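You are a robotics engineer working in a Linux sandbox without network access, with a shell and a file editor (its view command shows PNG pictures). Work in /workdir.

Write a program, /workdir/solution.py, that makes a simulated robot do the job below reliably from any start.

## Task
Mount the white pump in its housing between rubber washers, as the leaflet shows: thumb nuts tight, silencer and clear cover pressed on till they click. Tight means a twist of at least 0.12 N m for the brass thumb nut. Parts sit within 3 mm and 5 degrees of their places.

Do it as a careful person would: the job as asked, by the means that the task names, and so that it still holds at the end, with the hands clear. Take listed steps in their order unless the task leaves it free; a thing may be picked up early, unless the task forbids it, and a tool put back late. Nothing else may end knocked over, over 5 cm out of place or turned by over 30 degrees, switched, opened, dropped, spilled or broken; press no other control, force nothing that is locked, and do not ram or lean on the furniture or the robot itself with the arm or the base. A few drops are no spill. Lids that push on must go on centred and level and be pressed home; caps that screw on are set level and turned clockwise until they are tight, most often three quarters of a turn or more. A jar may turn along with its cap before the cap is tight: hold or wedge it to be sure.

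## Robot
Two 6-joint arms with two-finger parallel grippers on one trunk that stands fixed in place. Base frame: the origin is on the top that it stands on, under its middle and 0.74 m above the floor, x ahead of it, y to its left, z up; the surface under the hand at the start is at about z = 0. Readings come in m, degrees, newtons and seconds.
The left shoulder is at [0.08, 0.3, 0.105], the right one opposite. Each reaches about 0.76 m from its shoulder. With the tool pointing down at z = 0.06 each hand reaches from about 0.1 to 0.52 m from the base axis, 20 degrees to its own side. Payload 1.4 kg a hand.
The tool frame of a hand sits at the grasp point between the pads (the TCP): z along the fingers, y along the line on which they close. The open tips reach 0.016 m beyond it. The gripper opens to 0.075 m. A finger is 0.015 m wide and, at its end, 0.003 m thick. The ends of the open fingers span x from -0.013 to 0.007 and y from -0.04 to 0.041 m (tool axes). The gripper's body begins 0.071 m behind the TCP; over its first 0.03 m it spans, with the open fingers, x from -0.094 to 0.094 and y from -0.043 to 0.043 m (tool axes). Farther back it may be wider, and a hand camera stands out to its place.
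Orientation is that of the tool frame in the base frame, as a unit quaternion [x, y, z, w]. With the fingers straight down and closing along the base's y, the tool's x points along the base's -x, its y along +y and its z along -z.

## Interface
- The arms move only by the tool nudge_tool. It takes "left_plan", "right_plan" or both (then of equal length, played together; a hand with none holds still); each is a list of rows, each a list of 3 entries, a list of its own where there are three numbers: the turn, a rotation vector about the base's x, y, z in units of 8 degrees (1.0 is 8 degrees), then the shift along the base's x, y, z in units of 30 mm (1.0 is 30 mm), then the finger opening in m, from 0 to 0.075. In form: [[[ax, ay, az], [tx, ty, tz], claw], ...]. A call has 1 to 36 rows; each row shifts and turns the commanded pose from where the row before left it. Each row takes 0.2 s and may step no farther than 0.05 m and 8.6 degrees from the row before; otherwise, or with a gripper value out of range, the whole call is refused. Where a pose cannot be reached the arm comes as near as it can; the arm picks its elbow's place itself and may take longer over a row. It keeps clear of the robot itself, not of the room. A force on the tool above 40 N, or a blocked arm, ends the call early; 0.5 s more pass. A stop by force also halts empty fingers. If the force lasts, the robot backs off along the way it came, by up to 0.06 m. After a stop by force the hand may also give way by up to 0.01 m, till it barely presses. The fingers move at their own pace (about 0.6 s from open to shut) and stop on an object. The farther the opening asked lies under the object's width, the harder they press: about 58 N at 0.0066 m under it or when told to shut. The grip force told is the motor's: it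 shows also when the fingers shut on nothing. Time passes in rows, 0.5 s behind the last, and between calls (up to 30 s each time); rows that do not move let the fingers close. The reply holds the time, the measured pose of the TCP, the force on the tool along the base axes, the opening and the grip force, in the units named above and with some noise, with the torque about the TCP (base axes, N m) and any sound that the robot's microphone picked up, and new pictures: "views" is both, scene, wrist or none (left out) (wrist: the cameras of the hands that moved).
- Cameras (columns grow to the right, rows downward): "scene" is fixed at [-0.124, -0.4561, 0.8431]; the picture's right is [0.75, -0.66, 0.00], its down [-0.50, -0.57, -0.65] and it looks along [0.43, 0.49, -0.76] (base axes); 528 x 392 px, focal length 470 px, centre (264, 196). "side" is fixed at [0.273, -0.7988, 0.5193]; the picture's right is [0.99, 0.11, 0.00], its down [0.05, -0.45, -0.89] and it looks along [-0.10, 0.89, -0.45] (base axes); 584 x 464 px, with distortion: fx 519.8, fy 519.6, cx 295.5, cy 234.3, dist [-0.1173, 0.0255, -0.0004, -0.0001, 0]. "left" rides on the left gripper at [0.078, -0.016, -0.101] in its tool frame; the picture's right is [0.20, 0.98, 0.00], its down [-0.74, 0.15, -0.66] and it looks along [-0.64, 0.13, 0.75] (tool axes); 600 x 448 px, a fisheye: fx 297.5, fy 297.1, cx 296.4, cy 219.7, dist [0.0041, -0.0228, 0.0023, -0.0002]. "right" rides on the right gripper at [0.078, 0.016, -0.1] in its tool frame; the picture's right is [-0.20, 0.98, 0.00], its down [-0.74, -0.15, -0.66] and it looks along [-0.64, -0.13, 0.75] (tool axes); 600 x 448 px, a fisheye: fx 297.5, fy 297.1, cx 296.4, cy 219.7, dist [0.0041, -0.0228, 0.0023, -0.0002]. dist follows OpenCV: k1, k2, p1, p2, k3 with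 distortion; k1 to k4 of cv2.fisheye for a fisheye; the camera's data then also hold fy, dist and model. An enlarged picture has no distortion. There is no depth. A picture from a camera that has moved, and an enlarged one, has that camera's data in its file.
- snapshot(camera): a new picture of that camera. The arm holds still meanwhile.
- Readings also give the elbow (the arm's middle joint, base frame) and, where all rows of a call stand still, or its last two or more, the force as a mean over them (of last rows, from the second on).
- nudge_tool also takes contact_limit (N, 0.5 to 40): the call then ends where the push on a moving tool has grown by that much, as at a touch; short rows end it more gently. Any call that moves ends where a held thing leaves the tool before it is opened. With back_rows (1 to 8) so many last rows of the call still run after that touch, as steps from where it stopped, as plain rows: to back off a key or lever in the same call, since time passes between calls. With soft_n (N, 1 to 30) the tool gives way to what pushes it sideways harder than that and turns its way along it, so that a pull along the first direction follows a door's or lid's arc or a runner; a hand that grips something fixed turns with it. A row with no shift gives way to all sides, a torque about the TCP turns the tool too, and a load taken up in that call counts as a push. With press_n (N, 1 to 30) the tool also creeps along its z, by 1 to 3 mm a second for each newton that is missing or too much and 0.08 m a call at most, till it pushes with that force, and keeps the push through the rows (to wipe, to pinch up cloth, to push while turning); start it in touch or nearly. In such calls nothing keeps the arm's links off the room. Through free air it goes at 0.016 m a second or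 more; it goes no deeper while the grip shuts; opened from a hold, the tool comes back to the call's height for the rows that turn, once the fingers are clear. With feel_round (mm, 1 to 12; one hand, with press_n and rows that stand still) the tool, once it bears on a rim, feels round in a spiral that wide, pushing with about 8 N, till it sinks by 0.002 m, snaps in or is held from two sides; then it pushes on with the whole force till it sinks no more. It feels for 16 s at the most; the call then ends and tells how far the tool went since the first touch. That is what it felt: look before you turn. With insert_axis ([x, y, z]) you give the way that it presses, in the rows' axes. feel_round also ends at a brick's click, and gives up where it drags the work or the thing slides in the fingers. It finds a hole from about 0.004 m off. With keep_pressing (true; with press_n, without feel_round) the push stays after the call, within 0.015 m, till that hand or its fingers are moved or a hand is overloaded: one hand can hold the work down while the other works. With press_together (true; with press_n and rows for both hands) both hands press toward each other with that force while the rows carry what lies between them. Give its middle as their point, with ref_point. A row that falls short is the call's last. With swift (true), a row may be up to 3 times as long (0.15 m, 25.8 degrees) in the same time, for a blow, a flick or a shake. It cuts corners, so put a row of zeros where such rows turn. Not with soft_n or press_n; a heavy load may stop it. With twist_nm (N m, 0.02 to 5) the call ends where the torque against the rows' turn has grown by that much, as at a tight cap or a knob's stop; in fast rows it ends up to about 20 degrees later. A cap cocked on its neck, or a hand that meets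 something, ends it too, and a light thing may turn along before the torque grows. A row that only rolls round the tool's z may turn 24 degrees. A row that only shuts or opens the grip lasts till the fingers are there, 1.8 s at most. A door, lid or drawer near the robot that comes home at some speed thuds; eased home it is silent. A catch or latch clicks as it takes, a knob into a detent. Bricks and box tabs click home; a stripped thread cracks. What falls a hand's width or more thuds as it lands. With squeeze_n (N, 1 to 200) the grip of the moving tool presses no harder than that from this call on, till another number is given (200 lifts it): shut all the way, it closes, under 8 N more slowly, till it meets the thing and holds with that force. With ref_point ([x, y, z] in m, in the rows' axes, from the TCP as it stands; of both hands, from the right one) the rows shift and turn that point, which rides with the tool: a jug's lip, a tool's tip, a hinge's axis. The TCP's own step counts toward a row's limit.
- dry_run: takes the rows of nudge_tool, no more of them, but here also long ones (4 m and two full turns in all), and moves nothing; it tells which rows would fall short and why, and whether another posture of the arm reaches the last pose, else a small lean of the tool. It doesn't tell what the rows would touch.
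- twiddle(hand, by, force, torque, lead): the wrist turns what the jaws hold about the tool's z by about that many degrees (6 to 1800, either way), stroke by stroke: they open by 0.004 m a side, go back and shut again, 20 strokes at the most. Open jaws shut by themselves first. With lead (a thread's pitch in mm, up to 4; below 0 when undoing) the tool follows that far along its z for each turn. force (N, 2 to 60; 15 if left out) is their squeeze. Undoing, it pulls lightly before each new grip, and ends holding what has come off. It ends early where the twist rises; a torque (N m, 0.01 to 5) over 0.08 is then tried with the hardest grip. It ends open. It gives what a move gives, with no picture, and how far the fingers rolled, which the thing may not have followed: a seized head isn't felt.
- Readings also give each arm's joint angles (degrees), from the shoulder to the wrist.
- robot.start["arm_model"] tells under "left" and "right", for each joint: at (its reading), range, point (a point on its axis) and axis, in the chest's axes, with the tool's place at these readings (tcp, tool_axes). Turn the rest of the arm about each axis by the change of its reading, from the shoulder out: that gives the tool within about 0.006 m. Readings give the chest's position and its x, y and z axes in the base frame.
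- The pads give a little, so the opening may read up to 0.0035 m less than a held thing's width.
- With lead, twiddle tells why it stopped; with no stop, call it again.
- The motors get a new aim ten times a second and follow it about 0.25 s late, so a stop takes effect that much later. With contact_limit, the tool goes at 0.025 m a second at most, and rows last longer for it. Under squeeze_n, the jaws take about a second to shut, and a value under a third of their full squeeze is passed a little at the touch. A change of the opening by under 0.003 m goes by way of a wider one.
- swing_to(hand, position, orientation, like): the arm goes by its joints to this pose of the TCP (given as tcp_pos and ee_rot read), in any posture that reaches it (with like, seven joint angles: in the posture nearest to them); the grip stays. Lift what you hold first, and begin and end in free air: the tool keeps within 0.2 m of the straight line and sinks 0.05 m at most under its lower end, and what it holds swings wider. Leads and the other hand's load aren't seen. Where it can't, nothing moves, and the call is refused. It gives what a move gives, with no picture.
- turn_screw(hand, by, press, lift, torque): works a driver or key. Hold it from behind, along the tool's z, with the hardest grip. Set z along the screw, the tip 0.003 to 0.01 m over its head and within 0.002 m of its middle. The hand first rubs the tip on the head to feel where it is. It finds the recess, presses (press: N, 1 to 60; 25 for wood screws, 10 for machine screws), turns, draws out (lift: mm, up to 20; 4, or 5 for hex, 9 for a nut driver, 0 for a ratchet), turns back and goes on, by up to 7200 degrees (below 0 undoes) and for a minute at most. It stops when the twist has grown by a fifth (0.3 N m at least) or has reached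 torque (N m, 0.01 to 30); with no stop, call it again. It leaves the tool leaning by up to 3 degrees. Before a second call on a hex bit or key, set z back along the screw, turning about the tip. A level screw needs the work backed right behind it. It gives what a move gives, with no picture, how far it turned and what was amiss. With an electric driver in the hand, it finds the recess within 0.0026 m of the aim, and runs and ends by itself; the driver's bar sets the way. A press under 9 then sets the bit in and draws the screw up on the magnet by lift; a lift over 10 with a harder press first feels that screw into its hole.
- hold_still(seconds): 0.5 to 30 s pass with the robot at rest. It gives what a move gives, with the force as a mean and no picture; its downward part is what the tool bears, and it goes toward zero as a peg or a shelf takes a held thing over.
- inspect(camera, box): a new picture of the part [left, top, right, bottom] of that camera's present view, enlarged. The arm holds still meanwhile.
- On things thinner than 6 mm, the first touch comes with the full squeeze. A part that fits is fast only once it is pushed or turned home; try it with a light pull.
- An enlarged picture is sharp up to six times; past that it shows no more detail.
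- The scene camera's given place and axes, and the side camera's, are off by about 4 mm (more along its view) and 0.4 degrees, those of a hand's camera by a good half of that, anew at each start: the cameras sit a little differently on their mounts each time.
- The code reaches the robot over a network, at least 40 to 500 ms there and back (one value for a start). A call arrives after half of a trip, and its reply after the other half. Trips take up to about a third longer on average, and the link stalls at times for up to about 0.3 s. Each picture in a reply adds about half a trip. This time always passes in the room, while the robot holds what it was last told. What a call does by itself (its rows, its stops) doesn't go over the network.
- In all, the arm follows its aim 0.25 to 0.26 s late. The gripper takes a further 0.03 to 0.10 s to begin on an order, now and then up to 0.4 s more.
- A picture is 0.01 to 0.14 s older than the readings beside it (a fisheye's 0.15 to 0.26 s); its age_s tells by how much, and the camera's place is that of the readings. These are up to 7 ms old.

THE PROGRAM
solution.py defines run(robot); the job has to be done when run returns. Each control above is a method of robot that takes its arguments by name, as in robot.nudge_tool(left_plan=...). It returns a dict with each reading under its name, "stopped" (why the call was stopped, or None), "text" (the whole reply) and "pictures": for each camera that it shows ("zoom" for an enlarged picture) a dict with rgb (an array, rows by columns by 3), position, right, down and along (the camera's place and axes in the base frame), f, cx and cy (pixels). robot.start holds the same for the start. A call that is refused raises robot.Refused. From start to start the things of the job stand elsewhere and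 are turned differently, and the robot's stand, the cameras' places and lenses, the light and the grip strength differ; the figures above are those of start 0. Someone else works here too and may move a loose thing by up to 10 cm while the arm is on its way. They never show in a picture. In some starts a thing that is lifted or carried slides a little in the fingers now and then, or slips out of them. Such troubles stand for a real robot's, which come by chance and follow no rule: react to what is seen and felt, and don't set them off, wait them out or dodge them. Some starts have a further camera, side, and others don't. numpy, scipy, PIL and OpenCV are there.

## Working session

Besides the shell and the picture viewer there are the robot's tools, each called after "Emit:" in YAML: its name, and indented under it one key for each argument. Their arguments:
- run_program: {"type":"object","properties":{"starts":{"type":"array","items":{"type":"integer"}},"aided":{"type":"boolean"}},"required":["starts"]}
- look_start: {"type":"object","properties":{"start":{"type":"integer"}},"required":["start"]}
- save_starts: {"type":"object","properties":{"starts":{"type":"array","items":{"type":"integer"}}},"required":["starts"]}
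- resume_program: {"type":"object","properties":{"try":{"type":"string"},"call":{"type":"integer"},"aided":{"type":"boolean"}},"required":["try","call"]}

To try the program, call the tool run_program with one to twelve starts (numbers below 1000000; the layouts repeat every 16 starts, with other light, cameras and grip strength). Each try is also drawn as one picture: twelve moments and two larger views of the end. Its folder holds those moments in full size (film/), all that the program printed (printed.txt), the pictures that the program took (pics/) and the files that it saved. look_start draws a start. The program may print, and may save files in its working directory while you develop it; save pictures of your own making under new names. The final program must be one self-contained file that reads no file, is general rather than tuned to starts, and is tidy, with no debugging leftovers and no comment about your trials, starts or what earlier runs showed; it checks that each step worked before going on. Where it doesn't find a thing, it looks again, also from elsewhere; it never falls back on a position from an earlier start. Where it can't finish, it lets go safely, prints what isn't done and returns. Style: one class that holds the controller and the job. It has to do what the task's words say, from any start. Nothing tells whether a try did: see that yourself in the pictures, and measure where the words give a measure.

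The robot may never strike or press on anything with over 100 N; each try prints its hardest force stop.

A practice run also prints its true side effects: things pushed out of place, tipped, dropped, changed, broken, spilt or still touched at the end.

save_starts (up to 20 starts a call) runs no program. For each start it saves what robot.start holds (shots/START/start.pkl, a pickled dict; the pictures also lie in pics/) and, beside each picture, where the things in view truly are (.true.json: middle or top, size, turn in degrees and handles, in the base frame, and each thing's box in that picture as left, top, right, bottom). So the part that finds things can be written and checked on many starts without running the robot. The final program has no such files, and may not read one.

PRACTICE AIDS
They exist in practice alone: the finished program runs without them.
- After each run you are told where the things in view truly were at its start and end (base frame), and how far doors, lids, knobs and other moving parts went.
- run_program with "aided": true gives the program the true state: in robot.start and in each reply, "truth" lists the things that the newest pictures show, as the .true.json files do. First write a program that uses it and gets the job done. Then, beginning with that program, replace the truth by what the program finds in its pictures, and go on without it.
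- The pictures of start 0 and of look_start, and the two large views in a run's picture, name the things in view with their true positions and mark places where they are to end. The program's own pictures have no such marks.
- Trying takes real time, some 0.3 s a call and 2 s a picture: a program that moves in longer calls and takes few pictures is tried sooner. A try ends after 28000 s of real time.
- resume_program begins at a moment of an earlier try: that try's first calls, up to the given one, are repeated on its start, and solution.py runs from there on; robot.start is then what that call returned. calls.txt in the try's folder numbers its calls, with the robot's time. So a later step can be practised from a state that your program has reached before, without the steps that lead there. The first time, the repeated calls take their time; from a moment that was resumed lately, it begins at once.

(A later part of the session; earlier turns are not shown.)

View /workdir/runs/030_start52/film.png

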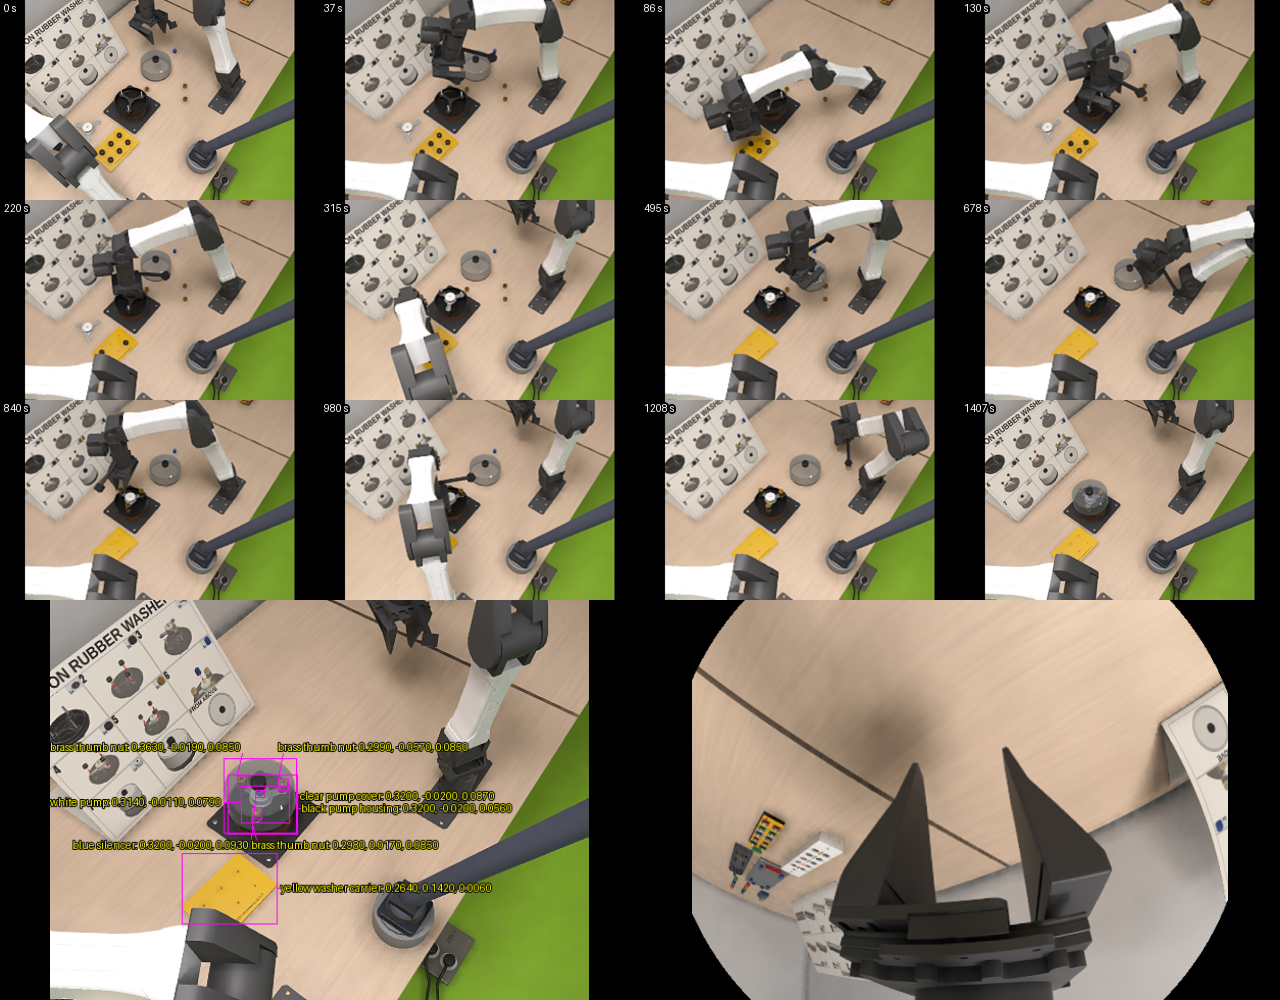

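```bash
cd /workdir && f(){ grep -v "^#[0-9]*   \|TEXT stops so far\|housing right\|housing left\|would fall short" runs/$1/log.txt | awk -v a=$2 -v b=$3 '{n=$1; sub("#","",n); if ($1 ~ /^#/) cur=n+0; if (cur>=a && cur<=b) print}' | cut -c1-180; echo; }; f 030_start54 306 330; f 030_start58 190 262; f 030_start58 370 392;  f 030_start58 468 500; f 030_start62 190 215; declare -f f > tmp/f.sh
```

```text
#306 MEAS nut True [ 287.1 -172.9    8.9] [ 0.77  0.63 -0.  ] TRUTH [ 282. -177.    8.] tilt 90 yaw 129.0
#306 LOOK right [215.2 -33.7 159. ] 15 zooms 1 lacking {}
   FOUND nut[ 138 -125    1] nut[ 208 -262    2] sil[ 256 -266   -1] cov[ 392 -264    0] nut[ 282 -177    9]
#308 GRIP nut [ 138.  -125.2    1.1]  right yaw 66 tilt 2 dry runs 2
#311 settle x1 [-0.2 -0.7 -0.4]mm [-0.4 -0.1  0.3]deg
#315 settle x3 [ 1.4 -0.5  3.7]mm [ 0.3 -0.4 -0. ]deg
mount a nut: the fingers do not get about the part
#318 MEAS nut True [ 287.1 -173.9    8.6] [0.77 0.63 0.  ] TRUTH [ 282. -177.    8.] tilt 90 yaw 129.0
#319 MEAS nut True [ 207.7 -261.2    6.5] [0.01 0.   1.  ] TRUTH [ 203. -263.    6.] tilt 0 yaw -100.0
#320 MEAS silencer True [ 255.7 -264.1    8.8] [0. 0. 1.] TRUTH [ 251. -267.    8.] tilt 0 yaw 65.0
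#321 MEAS cover False [ 132. -372.   36.] [0. 0. 1.] TRUTH [ 386. -267.   36.] tilt 0 yaw -82.0
#322 MEAS cover False [  78. -210.   36.] [0. 0. 1.] TRUTH [ 386. -267.   36.] tilt 0 yaw -82.0
#323 MEAS cover False [ 296. -196.   36.] [0. 0. 1.] TRUTH [ 386. -267.   36.] tilt 0 yaw -82.0
#323 LOOK right [ 143.1 -151.6  148.5] 15 zooms 6 lacking {'cover': 1}
#326 MEAS cover True [ 392.7 -264.7   35.2] [0. 0. 1.] TRUTH [ 386. -267.   36.] tilt 0 yaw -82.0
#326 LOOK right [342.  -63.7 161. ] -50 zooms 1 lacking {}
   FOUND nut[ 137 -121    1] nut[ 282 -178    9] nut[ 208 -261    0] sil[ 256 -264    1] cov[ 393 -265   -1]
#326 GRIP nut [ 282.4 -177.7    8.6] [0.77 0.63 0.  ] right yaw 29 tilt 24 dry runs 0
#328 MEAS nut True [ 286.9 -173.6    7.7] [ 0.77  0.63 -0.  ] TRUTH [ 282. -177.    8.] tilt 90 yaw 129.0
#329 settle x1 [-0.3 -1.  -1. ]mm [ 0.2 -0.2  0. ]deg
#330 MEAS nut True [ 287.  -173.5    7.4] [ 0.77  0.63 -0.01] TRUTH [ 282. -177.    8.] tilt 90 yaw 129.0

#192 SEEN washer 0.0 [37, 242]
#192 STATE == 8 mount a washer t=309 real=421
#197 GRIP washer [186.3 208.3   6. ]  left yaw -66 tilt 0 dry runs 5
#200 settle x1 [ 1.9 -0.3  1.3]mm [-0.  -0.1 -0. ]deg
  #204 TEXT left hand out of reach, approached as far as the arm can: row 1 (row 1: the arm would meet the robot's body; short by 0.003 m and 1.0 degrees)
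#204 settle x3 [ 4.9 -3.1 -0.6]mm [-0.5 -0.6 -0.6]deg
mount a washer: the fingers do not get about the part
#207 MEAS washer True [201.1  97.8  13.3] [ 0.22 -0.27  0.94] TRUTH [198. 106.  12.] tilt 20 yaw -74.0
#208 MEAS nut True [165.9 -36.7   8.7] [ 0.01 -0.01  1.  ] TRUTH [167. -30.   6.] tilt 0 yaw -55.0
#209 MEAS nut True [ 142.6 -161.5    7.4] [ 0.   -0.01  1.  ] TRUTH [ 147. -155.    6.] tilt 0 yaw -126.0
#210 MEAS nut True [ 263.9 -136.9    8.7] [ 0.01 -0.01  1.  ] TRUTH [ 269. -128.    6.] tilt 0 yaw -109.0
#211 MEAS silencer True [ 215.6 -305.9    8.7] [0. 0. 1.] TRUTH [ 224. -296.    8.] tilt 0 yaw -89.0
#212 MEAS cover False [ 92. 228.  36.] [0. 0. 1.] TRUTH [ 384. -202.   36.] tilt 0 yaw -84.0
#213 MEAS cover False [116. 320.  36.] [0. 0. 1.] TRUTH [ 384. -202.   36.] tilt 0 yaw -84.0
#214 MEAS cover False [ 86. 198.  36.] [0. 0. 1.] TRUTH [ 384. -202.   36.] tilt 0 yaw -84.0
#215 MEAS cover False [118. 348.  36.] [0. 0. 1.] TRUTH [ 384. -202.   36.] tilt 0 yaw -84.0
#216 MEAS cover False [ 296. -186.   36.] [0. 0. 1.] TRUTH [ 384. -202.   36.] tilt 0 yaw -84.0
#217 MEAS cover False [  86. -136.   36.] [0. 0. 1.] TRUTH [ 384. -202.   36.] tilt 0 yaw -84.0
#217 LOOK left [171.2  98.3 157. ] -14 zooms 11 lacking {'cover': 1}
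#220 MEAS cover False [ 94. 344.  36.] [0. 0. 1.] TRUTH [ 384. -202.   36.] tilt 0 yaw -84.0
#221 MEAS cover False [128. 208.  36.] [0. 0. 1.] TRUTH [ 384. -202.   36.] tilt 0 yaw -84.0
#222 MEAS cover False [128. 292.  36.] [0. 0. 1.] TRUTH [ 384. -202.   36.] tilt 0 yaw -84.0
#223 MEAS cover False [526.  12.  36.] [0. 0. 1.] TRUTH [ 384. -202.   36.] tilt 0 yaw -84.0
#223 LOOK left [295.7 100.1 160.9] 50 zooms 4 lacking {'cover': 1}
#226 MEAS cover False [470.  34.  36.] [0. 0. 1.] TRUTH [ 384. -202.   36.] tilt 0 yaw -84.0
#227 MEAS cover False [ 300. -114.   36.] [0. 0. 1.] TRUTH [ 384. -202.   36.] tilt 0 yaw -84.0
#228 MEAS cover False [ 310. -164.   36.] [0. 0. 1.] TRUTH [ 384. -202.   36.] tilt 0 yaw -84.0
#228 LOOK left [298.6 101.4 160.3] -39 zooms 3 lacking {'cover': 1}
#231 MEAS cover False [  76. -118.   36.] [0. 0. 1.] TRUTH [ 384. -202.   36.] tilt 0 yaw -84.0
#231 LOOK left [190.9 189.7 159. ] -40 zooms 1 lacking {'cover': 1}
#234 MEAS cover False [ 22. 430.  36.] [0. 0. 1.] TRUTH [ 384. -202.   36.] tilt 0 yaw -84.0
#235 MEAS cover False [ 34. 376.  36.] [0. 0. 1.] TRUTH [ 384. -202.   36.] tilt 0 yaw -84.0
#236 MEAS cover False [ 64. 356.  36.] [0. 0. 1.] TRUTH [ 384. -202.   36.] tilt 0 yaw -84.0
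#237 MEAS cover False [150. 264.  36.] [0. 0. 1.] TRUTH [ 384. -202.   36.] tilt 0 yaw -84.0
#237 LOOK left [299.4 299.5 160.1] 89 zooms 4 lacking {'cover': 1}
#240 MEAS cover True [ 378.2 -213.7   36.2] [-0.   -0.01  1.  ] TRUTH [ 384. -202.   36.] tilt 0 yaw -84.0
#240 LOOK left [343.3  62.1 162.3] 6 zooms 1 lacking {}
   FOUND was[185 205   7] was[200  99   9] nut[166 -37   3] nut[ 143 -161    1] nut[ 264 -137    3] sil[ 216 -306    1] cov[ 378 -213    0]
#241 GRIP washer [184.9 205.3   6.5]  left yaw 23 tilt 0 dry runs 1
#244 settle x1 [-1.   0.1 -1.7]mm [ 0.2  0.7 -0.2]deg
#248 settle x3 [ 1.1 -1.   3.4]mm [-0.5 -0.5  0. ]deg
mount a washer: the fingers do not get about the part
#251 MEAS washer True [204.6  86.2  13.1] [ 0.21 -0.28  0.94] TRUTH [201.  94.  12.] tilt 20 yaw -74.0
#252 MEAS nut True [166.2 -37.1   7.7] [ 0.01 -0.01  1.  ] TRUTH [167. -30.   6.] tilt 0 yaw -55.0
#253 MEAS nut True [ 142.6 -162.     6.7] [ 0. -0.  1.] TRUTH [ 147. -155.    6.] tilt 0 yaw -126.0
#254 MEAS nut True [ 262.6 -135.    10.5] [ 0.01 -0.01  1.  ] TRUTH [ 269. -128.    6.] tilt 0 yaw -109.0
#255 MEAS silencer True [ 215.6 -305.9    8.4] [-0.  0.  1.] TRUTH [ 224. -296.    8.] tilt 0 yaw -89.0
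#256 MEAS cover False [110. 310.  36.] [0. 0. 1.] TRUTH [ 384. -202.   36.] tilt 0 yaw -84.0
#257 MEAS cover False [ 96. 230.  36.] [0. 0. 1.] TRUTH [ 384. -202.   36.] tilt 0 yaw -84.0
#258 MEAS cover False [130. 330.  36.] [0. 0. 1.] TRUTH [ 384. -202.   36.] tilt 0 yaw -84.0
#259 MEAS cover False [ 92. 202.  36.] [0. 0. 1.] TRUTH [ 384. -202.   36.] tilt 0 yaw -84.0
#260 MEAS cover False [168. 172.  36.] [0. 0. 1.] TRUTH [ 384. -202.   36.] tilt 0 yaw -84.0
#260 LOOK left [177.4  92.8 150.3] -15 zooms 10 lacking {'cover': 1}

#373 SEEN washer 0.0 [39, 201]
#373 STATE == 10 mount a nut t=573 real=859
#373 GRIP nut [ 262.5 -135.     4.5]  right yaw 54 tilt 7 dry runs 0
#376 MEAS nut True [ 260.1 -137.7    5.2] [-0.    0.01  1.  ] TRUTH [ 269. -128.    6.] tilt 0 yaw -109.0
#378 settle x2 [ 0.4  0.4 -0.4]mm [-0.1  0.1  0.1]deg
#379 MEAS nut True [ 259.2 -137.2    4.7] [0.   0.01 1.  ] TRUTH [ 269. -128.    6.] tilt 0 yaw -109.0
#382 settle x3 [-0.7  1.6  3. ]mm [ 0.7 -0.2  0.5]deg
mount a nut: the fingers do not get about the part
#385 MEAS nut True [ 144.  -155.5    6.9] [-0.   -0.02  1.  ] TRUTH [ 147. -155.    6.] tilt 0 yaw -126.0
#386 MEAS nut True [168.6 -33.    5.9] [-0.01 -0.01  1.  ] TRUTH [167. -30.   6.] tilt 0 yaw -55.0
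#387 MEAS silencer True [ 215.4 -297.8    8.1] [0. 0. 1.] TRUTH [ 224. -296.    8.] tilt 0 yaw -89.0
#388 MEAS cover True [ 378.9 -212.6   35.4] [-0.   -0.01  1.  ] TRUTH [ 384. -202.   36.] tilt 0 yaw -84.0
#388 LOOK right [243.9  19.2 149.9] 14 zooms 4 lacking {}
   FOUND nut[ 259 -137   -1] nut[ 144 -155    1] nut[169 -33   0] sil[ 215 -298    0] cov[ 379 -212   -1]
#388 GRIP nut [168.6 -32.9  -0.1]  right yaw 68 tilt 2 dry runs 0
#390 MEAS nut True [166.  -34.3   6.5] [0. 0. 1.] TRUTH [167. -30.   6.] tilt 0 yaw -55.0
#391 settle x1 [-0.2 -0.4 -0.3]mm [ 0.3 -0.2 -0.1]deg
#392 MEAS nut True [164.3 -34.3   7.1] [0.01 0.01 1.  ] TRUTH [167. -30.   6.] tilt 0 yaw -55.0

#468 settle x1 [ 0.1 -1.  -0.3]mm [-0.2 -0.2 -0.1]deg
#471 HELD w 0.016 [ 0.6 -0.1 17.2]mm [ -1.5   4.8 -35.7]deg
DROP nut [ 256.5 -136.8   60.4] 23
mount a nut: the nut slipped out of the fingers
#476 MEAS nut True [ 300.  -146.8    9. ] [ 0.01 -0.02  1.  ] TRUTH [ 305. -143.    6.] tilt 180 yaw -138.0
#476 LOOK right [247.7  21.2 161.1] 15 zooms 1 lacking {}
   FOUND sil[ 215 -298    0] cov[ 379 -212   -1] nut[ 300 -147    3]
#476 GRIP nut [ 299.9 -146.7    3. ]  right yaw 78 tilt 4 dry runs 0
#478 MEAS nut True [ 295.3 -153.7    4.7] [0.01 0.01 1.  ] TRUTH [ 305. -143.    6.] tilt 180 yaw -138.0
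#479 settle x1 [ 0.5  0.8 -0.4]mm [-0.   0.1  0.1]deg
#480 MEAS nut True [ 294.3 -153.7    5.5] [0.02 0.02 1.  ] TRUTH [ 305. -143.    6.] tilt 180 yaw -138.0
#483 settle x3 [1.8 2.2 8.1]mm [ 1.3 -0.7  0. ]deg
mount a nut: the fingers do not get about the part
#486 MEAS silencer True [ 214.8 -298.1    8.4] [0. 0. 1.] TRUTH [ 224. -296.    8.] tilt 0 yaw -89.0
#487 MEAS cover True [ 386.7 -218.6   35.5] [-0. -0.  1.] TRUTH [ 392. -208.   36.] tilt 0 yaw -86.0
#487 LOOK right [239.5  17.  136.5] 15 zooms 2 lacking {}
   FOUND nut[ 294 -154   -1] sil[ 215 -298    0] cov[ 387 -218    0]
#487 GRIP nut [ 294.2 -153.8   -0.5]  right yaw 137 tilt 0 dry runs 0
#489 MEAS nut True [ 295.7 -153.8    4.5] [-0.  0.  1.] TRUTH [ 305. -143.    6.] tilt 180 yaw -138.0
#490 settle x1 [-1.9 -0.2  0.2]mm [-0.1 -0.2 -0.1]deg
#491 MEAS nut True [ 294.9 -153.9    4.4] [-0.02  0.01  1.  ] TRUTH [ 305. -143.    6.] tilt 180 yaw -138.0
#494 settle x3 [ 0.1 -0.3 -1. ]mm [-0.1  0.1 -0.1]deg
#497 HELD w 0.0168 [-1.3 -0.2 16.8]mm [  1.1   0.1 136.8]deg

#190 LINED x5 [ 0.4 -0.4 -0.7]mm [-0.2 -0.2 -0.1]deg
#191 SINK to 78.9: z 82.0 [-0.5  0.3 11.8]mm [-0.2 -0.1 -0.1]deg strain [ 0.5 -0.3 -3.2] F [1.9, -2.3, 0.2] w 0.0175 
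#192 SINK to 68.2: z 70.1 [-0.4  0.3 -0.1]mm [-0.1  0.   0.1]deg strain [ 0.9 -0.7 -5.1] F [0.1, -0.1, 1.2] w 0.0175 
#196 SEEN washer 0.0 [40, 85]
#196 STATE == 8 mount a washer t=284 real=397
#197 GRIP washer [179.5 193.9   6.7]  left yaw -42 tilt 0 dry runs 1
#200 settle x1 [ 0.6 -0.9  0.5]mm [ 0.1 -0.2 -0. ]deg
  #202 TEXT left hand out of reach, approached as far as the arm can: row 1 (row 1: the arm would meet the robot's body; short by 0.012 m and 0.0 degrees)
  #203 TEXT left hand out of reach, approached as far as the arm can: row 1 (row 1: the arm would meet the robot's body; short by 0.009 m and 0.0 degrees)
  #204 TEXT left hand out of reach, approached as far as the arm can: row 1 (row 1: the arm would meet the robot's body; short by 0.007 m and 0.0 degrees)
#204 settle x3 [ 1.2 -0.5 11.5]mm [ 0.1 -0.2  0. ]deg
mount a washer: the fingers do not get about the part
#207 MEAS washer False [114.  376.    8.5] [0. 0. 1.] TRUTH [181. 198.  10.] tilt 0 yaw -99.0
#208 MEAS washer True [268.8 129.8  10.4] [0. 0. 1.] TRUTH [272. 129.  10.] tilt 0 yaw -62.0
#209 MEAS nut True [ 190.3 -102.2    9.4] [ 0.01 -0.02  1.  ] TRUTH [ 193. -104.    6.] tilt 0 yaw 175.0
#210 MEAS nut True [ 163.5 -150.9    8.9] [ 0.   -0.02  1.  ] TRUTH [ 165. -153.    6.] tilt 0 yaw -115.0
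#211 MEAS nut True [ 241.9 -189.6    9.6] [ 0.   -0.01  1.  ] TRUTH [ 244. -193.    6.] tilt 0 yaw -64.0
#212 MEAS silencer True [ 145.3 -264.1    8. ] [0. 0. 1.] TRUTH [ 146. -262.    8.] tilt 0 yaw 10.0
#213 MEAS cover False [ 86. 216.  36.] [0. 0. 1.] TRUTH [ 382. -257.   36.] tilt 0 yaw -82.0
#214 MEAS cover False [108. 314.  36.] [0. 0. 1.] TRUTH [ 382. -257.   36.] tilt 0 yaw -82.0
#215 MEAS cover False [  88. -132.   36.] [0. 0. 1.] TRUTH [ 382. -257.   36.] tilt 0 yaw -82.0
#215 LOOK left [182.1  91.2 157.2] -15 zooms 9 lacking {'cover': 1}
```

```bash
cd /workdir && . tmp/f.sh; grep -v "^#[0-9]*   \|TEXT stops so far\|housing right\|housing left\|would fall short\|FOUND\|settle\|LINED\|False" runs/030_start49/log.txt | awk '/== 7 /,/== 13 /' | cut -c1-150
```

```text
#162 STATE == 7 mount a washer t=220 real=325
#170 GRIP washer [187.5 235.5   6.4]  left yaw 18 tilt 0 dry runs 8
#178 HELD w 0.0174 [-0.   0.1 18. ]mm [-0.4  0.8 18. ]deg
DROP washer [185.8 241.8  68. ] 20
mount a washer: the washer slipped out of the fingers
#183 MEAS washer True [193.8 246.2  13.6] [0.28 0.29 0.91] TRUTH [189. 240.  13.] tilt 24 yaw -58.0
#183 LOOK left [241.4 148.2 157.8] 5 zooms 1 lacking {}
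#184 GRIP washer [222.7 257.8   6.2]  left yaw -15 tilt 0 dry runs 1
#192 HELD w 0.0181 [-0.9  0.1 18.1]mm [ -0.5   0.3 -14.2]deg
#199 SINK to 78.9: z 80.7 [ 0.9 -0.  10.5]mm [ 0.3 -0.1  0.1]deg strain [-0.8  0.1 -1.8] F [2.0, -1.8, 1.5] w 0.0181 
#200 SINK to 68.2: z 70.4 [0.4 0.5 0.2]mm [-0.1 -0.5  0.1]deg strain [-1.1 -0.4 -4. ] F [4.1, -3.2, 2.5] w 0.0181 
#204 SEEN washer 0.0 [33, 75]
#204 STATE == 8 mount a washer t=275 real=393
#206 GRIP washer [214.8 203.1  10.4] [ 0.45 -0.08  0.89] left yaw -32 tilt -24 dry runs 2
#208 MEAS washer True [210.6 206.5  13.9] [ 0.45 -0.09  0.89] TRUTH [208. 201.  13.] tilt 27 yaw -65.0
#210 MEAS washer True [210.7 206.1  14.4] [ 0.45 -0.08  0.89] TRUTH [208. 201.  13.] tilt 27 yaw -65.0
#216 HELD w 0.0179 [-0.5  0.  14.9]mm [ 1.6  3.5 41.9]deg
#224 SINK to 78.9: z 80.0 [ 0.3 -0.6  9.8]mm [-0.2 -0.1  0.1]deg strain [-0.2  0.5 -1.1] F [4.3, -4.7, 2.8] w 0.0179 
#225 SINK to 68.2: z 71.6 [-0.3 -0.2  1.4]mm [-0.1 -0.2  0. ]deg strain [ 0.1  0.7 -4.5] F [1.9, -2.2, 2.7] w 0.0179 
#229 SEEN washer 0.0 [46, 215]
#229 STATE == 9 mount a washer t=310 real=441
#230 GRIP washer [192.5 244.9   9.5] [0.28 0.29 0.91] left yaw -23 tilt -24 dry runs 1
#232 MEAS washer True [187.5 245.7  12.9] [0.3  0.26 0.92] TRUTH [188. 241.  13.] tilt 23 yaw -58.0
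#234 MEAS washer True [187.9 245.7  12.9] [0.31 0.25 0.92] TRUTH [188. 241.  13.] tilt 23 yaw -58.0
#241 SINK to -7.9: z -0.3 [ 0.9  1.  -0.3]mm [ 0.1 -0.7 -0.1]deg strain [-0.7 -0.9 -7.7] F [0.4, 0.7, 3.8] w 0.0184 
#244 PUTDOWN washer righting -1 at [370.  140.    4.6] [0.   0.01 1.  ]
mount a washer: the washer is not recognised in the hand
#244 GRIP washer [370.  140.    0.1]  left yaw -27 tilt 0 dry runs 0
#246 MEAS washer True [371.2 140.9   3.3] [ 0.01 -0.    1.  ] TRUTH [366. 134.   5.] tilt 0 yaw -139.0
#248 MEAS washer True [370.8 140.9   3.1] [ 0.01 -0.01  1.  ] TRUTH [366. 134.   5.] tilt 0 yaw -139.0
#252 HELD w 0.017 [-0.   0.1 15.6]mm [ -0.5   1.2 -27.4]deg
#274 SINK to 78.9: z 76.0 [0.3 0.5 5.8]mm [0.5 0.  0. ]deg strain [-0.3 -0.3  2.9] F [0.8, -2.6, 0.5] w 0.017 
#275 SINK to 68.2: z 70.5 [0.5 0.2 0.3]mm [ 0.1 -0.3  0. ]deg strain [-0.8 -0.5  0.6] F [2.1, -3.6, 1.8] w 0.017 
#279 SEEN washer 0.0 [57, 132]
#279 STATE == 10 mount a nut t=388 real=558
#279 GRIP nut [ 338.1 -134.     2.6]  right yaw 31 tilt 0 dry runs 0
#288 HELD w 0.0168 [-1.4 -0.1 16.9]mm [ 0.2  1.2 30.9]deg
DROP nut [ 337.6 -128.6  100.7] 27
mount a nut: the nut slipped out of the fingers
#293 MEAS nut True [ 447.6 -101.8    8.5] [ 0.97  0.24 -0.  ] TRUTH [ 438. -110.    8.] tilt 90 yaw -77.0
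#293 LOOK right [345.4 -61.5 161.3] -50 zooms 1 lacking {}
#295 GRIP nut [ 180.5 -116.9    2.6]  right yaw 57 tilt 7 dry runs 2
#305 HELD w 0.0161 [ 0.7  0.  18.8]mm [ 3.8  7.1 56.6]deg
#319 SINK to 78.9: z 84.2 [0.4 0.1 5. ]mm [ 0.8 -0.7 -0.1]deg strain [-0.2  0.1 -5.3] F [1.4, 2.8, 4.1] w 0.0161 
#323 SEEN nut 4.6 []
#323 STATE == 11 mount a nut t=457 real=655
#326 GRIP nut [ 253.2 -183.6    2. ]  right yaw 46 tilt 4 dry runs 3
  #333 nudge_tool stopped: stopped in row 5 (right hand): the held thing left the tool; the commanded pose is now the measured one
mount a nut: the nut slipped out of the fingers
#337 MEAS nut True [ 252.4 -178.3    7.9] [-0.01 -0.01  1.  ] TRUTH [ 241. -184.    6.] tilt 0 yaw -55.0
#337 LOOK right [342.7 -61.3 160.5] -50 zooms 1 lacking {}
#337 GRIP nut [ 441.7 -103.3    8.5] [ 0.97  0.24 -0.  ] right yaw 27 tilt 0 dry runs 0
#339 MEAS nut True [ 448.3 -101.6    8.2] [0.97 0.24 0.  ] TRUTH [ 438. -110.    8.] tilt 90 yaw -77.0
#341 MEAS nut True [ 448.4 -101.     8.1] [0.97 0.24 0.01] TRUTH [ 438. -110.    8.] tilt 90 yaw -77.0
#346 HELD w 0.0161 [ 5.4 -0.1  8.7]mm [-0.2 89.7  0. ]deg
#348 SINK to -1.5: z 6.0 [ 9.5 -4.7 -0.5]mm [-0.8 -2.  -0.1]deg strain [-9.2  4.4 -7.4] F [-0.2, -0.3, 3.2] w 0.0161 
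#351 PUTDOWN nut righting 90 at [ 310.  -380.    10.7] [ 0.69 -0.22  0.69]
#351 GRIP nut [ 305.8 -378.7    6.5] [ 0.69 -0.22  0.69] right yaw -18 tilt -24 dry runs 0
#353 MEAS nut True [ 312.2 -385.4    7.7] [0.01 0.   1.  ] TRUTH [ 299. -388.    6.] tilt 180 yaw -131.0
#353 GRIP nut [ 312.1 -385.4    1.7]  right yaw -19 tilt 4 dry runs 0
#355 MEAS nut True [ 314.2 -383.9    7.5] [0.02 0.   1.  ] TRUTH [ 299. -388.    6.] tilt 180 yaw -131.0
#357 MEAS nut True [ 314.6 -384.     6.9] [0.02 0.01 1.  ] TRUTH [ 299. -388.    6.] tilt 180 yaw -131.0
#361 HELD w 0.016 [ 1.2 -0.  17.6]mm [ -0.3   4.9 -18.5]deg
#368 SINK to 78.9: z 81.9 [-0.1  0.2  2.7]mm [-0.  -0.1 -0.1]deg strain [ 0.2 -0.2 -3. ] F [2.0, 1.9, 1.2] w 0.0159 
#372 SEEN nut 1.5 []
#374 SEEN nut 1.3 []
#376 SEEN nut 1.2 []
#378 SEEN nut 1.3 []
mount a nut: the nut is not home
#378 GRIP nut [307.6  23.1  92.7] [ 0. -0. -1.] left yaw 42 tilt -32 dry runs 0
#381 MEAS nut True [305.   23.2  84.9] [-0.01  0.01 -1.  ] TRUTH [299.  18.  86.] tilt 180 yaw -61.0
#384 MEAS nut True [304.7  23.2  84.6] [-0.    0.01 -1.  ] TRUTH [299.  18.  86.] tilt 180 yaw -61.0
#390 HELD w 0.0166 [1.4 0.1 7.9]mm [-54.9 138.  -15.2]deg
#392 SINK to 3.7: z 8.1 [ 3.4  1.5 -3.6]mm [ 0.3 -1.2 -0. ]deg strain [-3.3 -1.5 -4.3] F [-6.2, 0.6, 5.3] w 0.0165 
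#395 PUTDOWN nut righting 147 at [390.  400.   10.2] [ 0.93  0.27 -0.25]
#395 GRIP nut [384.4 398.4  11.7] [ 0.93  0.27 -0.25] left yaw 17 tilt -16 dry runs 0
#397 MEAS nut True [390.2 399.4   7.6] [ 0.96  0.28 -0.01] TRUTH [392. 392.   8.] tilt 90 yaw -74.0
#397 GRIP nut [384.4 397.7   7.7] [ 0.96  0.28 -0.01] left yaw 17 tilt -16 dry runs 0
#399 MEAS nut True [390.1 399.3   7.7] [ 0.96  0.28 -0.01] TRUTH [392. 392.   8.] tilt 90 yaw -74.0
#401 MEAS nut True [390.3 399.2   7.2] [ 0.96  0.28 -0.01] TRUTH [392. 392.   8.] tilt 90 yaw -74.0
  #406 nudge_tool stopped: stopped in row 17 (left hand): the held thing left the tool; the commanded pose is now the measured one
  #406 TEXT heard: thud
mount a nut: the nut slipped out of the fingers
#410 MEAS nut True [394.5 227.2   9.3] [0.3  0.95 0.01] TRUTH [389. 220.   8.] tilt 90 yaw -18.0
#410 LOOK left [297.4 100.  161. ] -40 zooms 1 lacking {}
#410 GRIP nut [392.7 221.4   9.3] [0.3  0.95 0.01] left yaw -13 tilt -32 dry runs 0
#412 MEAS nut True [390.1 225.1   6.3] [0.3  0.95 0.  ] TRUTH [389. 220.   8.] tilt 90 yaw -18.0
#415 MEAS nut True [390.6 225.9   5.8] [0.3  0.95 0.01] TRUTH [389. 220.   8.] tilt 90 yaw -18.0
#420 HELD w 0.0161 [ 4.3 -0.  14.2]mm [ 0.1 57.6 -0.3]deg
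#423 SINK to -5.7: z 3.9 [ 4.  -8.3  1.7]mm [-2.3 -0.9 -0.1]deg strain [-3.9  7.7 -9.4] F [0.4, 1.3, 5.2] w 0.0161 
#426 PUTDOWN nut righting 58 at [190.   20.    8.1] [ 0.11 -0.23  0.97]
#426 GRIP nut [189.3  21.4   2.3] [ 0.11 -0.23  0.97] left yaw -65 tilt -16 dry runs 0
#428 MEAS nut True [195.6  13.1   8.4] [ 0.01 -0.01  1.  ] TRUTH [187.   9.   6.] tilt 0 yaw -92.0
#428 GRIP nut [195.5  13.1   2.4]  left yaw -65 tilt 0 dry runs 0
#430 MEAS nut True [195.3  11.9   8.7] [ 0.01 -0.01  1.  ] TRUTH [187.   9.   6.] tilt 0 yaw -92.0
#432 MEAS nut True [194.9  12.    8.8] [ 0.02 -0.02  1.  ] TRUTH [187.   9.   6.] tilt 0 yaw -92.0
#438 HELD w 0.0161 [-0.1 -0.1 18.6]mm [  0.2   1.2 -64.8]deg
#445 SINK to 78.9: z 83.9 [-0.2  0.6  4.7]mm [-0.  0.  0.]deg strain [ 0.2 -0.6 -5. ] F [-0.1, -0.4, 2.6] w 0.0161 
#449 SEEN nut 5.4 []
#449 STATE == 12 mount a nut t=695 real=1012
#453 GRIP nut [ 252.5 -178.2    1.9]  right yaw 137 tilt 0 dry runs 4
#457 MEAS nut True [ 252.7 -178.7    6.4] [0.01 0.01 1.  ] TRUTH [ 241. -184.    6.] tilt 0 yaw -55.0
#459 MEAS nut True [ 253.5 -178.3    6.1] [0.   0.02 1.  ] TRUTH [ 241. -184.    6.] tilt 0 yaw -55.0
#465 HELD w 0.016 [ 0.9 -0.  16.5]mm [  1.    1.3 137. ]deg
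DROP nut [ 253.  -179.1   75.9] 17
mount a nut: the nut slipped out of the fingers
#470 MEAS nut True [ 237.5 -166.6   10.2] [ 0.78 -0.63 -0.  ] TRUTH [ 226. -172.    8.] tilt 90 yaw -130.0
#470 LOOK right [342.  -59.5 161.2] -50 zooms 1 lacking {}
#475 GRIP nut [ 232.9 -162.8   10.2] [ 0.78 -0.63 -0.  ] right yaw 38 tilt 4 dry runs 5
#477 MEAS nut True [ 236.8 -166.5    9. ] [ 0.78 -0.63  0.  ] TRUTH [ 226. -172.    8.] tilt 90 yaw -130.0
#479 MEAS nut True [ 237.3 -166.6    8.6] [ 0.77 -0.64  0.  ] TRUTH [ 226. -172.    8.] tilt 90 yaw -130.0
#484 HELD w 0.0161 [ 5.7 -0.1  8.3]mm [-0.5 93.9  0. ]deg
#486 SINK to -1.0: z 5.3 [ 5.5 -3.5 -1.7]mm [-1.1 -2.   0.3]deg strain [-5.2  3.2 -6.3] F [-0.1, -0.1, 3.0] w 0.0161 
#489 PUTDOWN nut righting 94 at [ 370.  -460.    10.8] [ 0.69 -0.36  0.63]
#489 GRIP nut [ 365.9 -457.8    7. ] [ 0.69 -0.36  0.63] right yaw -27 tilt -16 dry runs 0
#491 MEAS nut True [ 366.9 -457.3    7.4] [0.02 0.01 1.  ] TRUTH [ 353. -463.    6.] tilt 180 yaw 175.0
#491 GRIP nut [ 366.8 -457.3    1.4]  right yaw -27 tilt 0 dry runs 0
#493 MEAS nut True [ 367.6 -459.4    6.8] [ 0.02 -0.    1.  ] TRUTH [ 353. -463.    6.] tilt 180 yaw 175.0
#495 MEAS nut True [ 368.  -458.6    6.6] [0.02 0.02 1.  ] TRUTH [ 353. -463.    6.] tilt 180 yaw 175.0
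#501 HELD w 0.0161 [-0.6 -0.3 15.9]mm [  1.2   0.7 -27.4]deg
  #502 nudge_tool stopped: stopped in row 10 (right hand): the held thing left the tool; the commanded pose is now the measured one
  #502 TEXT heard: thud
mount a nut: the nut slipped out of the fingers
#507 MEAS nut True [ 389.5 -420.2    7.2] [0.01 0.01 1.  ] TRUTH [ 375. -425.    6.] tilt 0 yaw 129.0
#507 LOOK right [ 301.3 -298.4  159.2] 45 zooms 2 lacking {}
#507 GRIP nut [ 389.5 -420.3    1.2]  right yaw -20 tilt 0 dry runs 0
#509 MEAS nut True [ 389.8 -419.6    6.3] [0.02 0.   1.  ] TRUTH [ 375. -425.    6.] tilt 0 yaw 129.0
#512 MEAS nut True [ 390.5 -420.2    5.9] [0.02 0.01 1.  ] TRUTH [ 375. -425.    6.] tilt 0 yaw 129.0
#518 HELD w 0.0161 [-0.7 -0.1 17.7]mm [  0.5   1.  -20.1]deg
#525 SINK to 78.9: z 83.8 [0.5 0.6 4.6]mm [ 0.2 -0.3  0.2]deg strain [-0.4 -0.5 -4.9] F [3.0, 1.8, 3.1] w 0.0161 
#529 SEEN nut 5.3 []
#529 STATE == 13 tighten a nut t=832 real=1195
```

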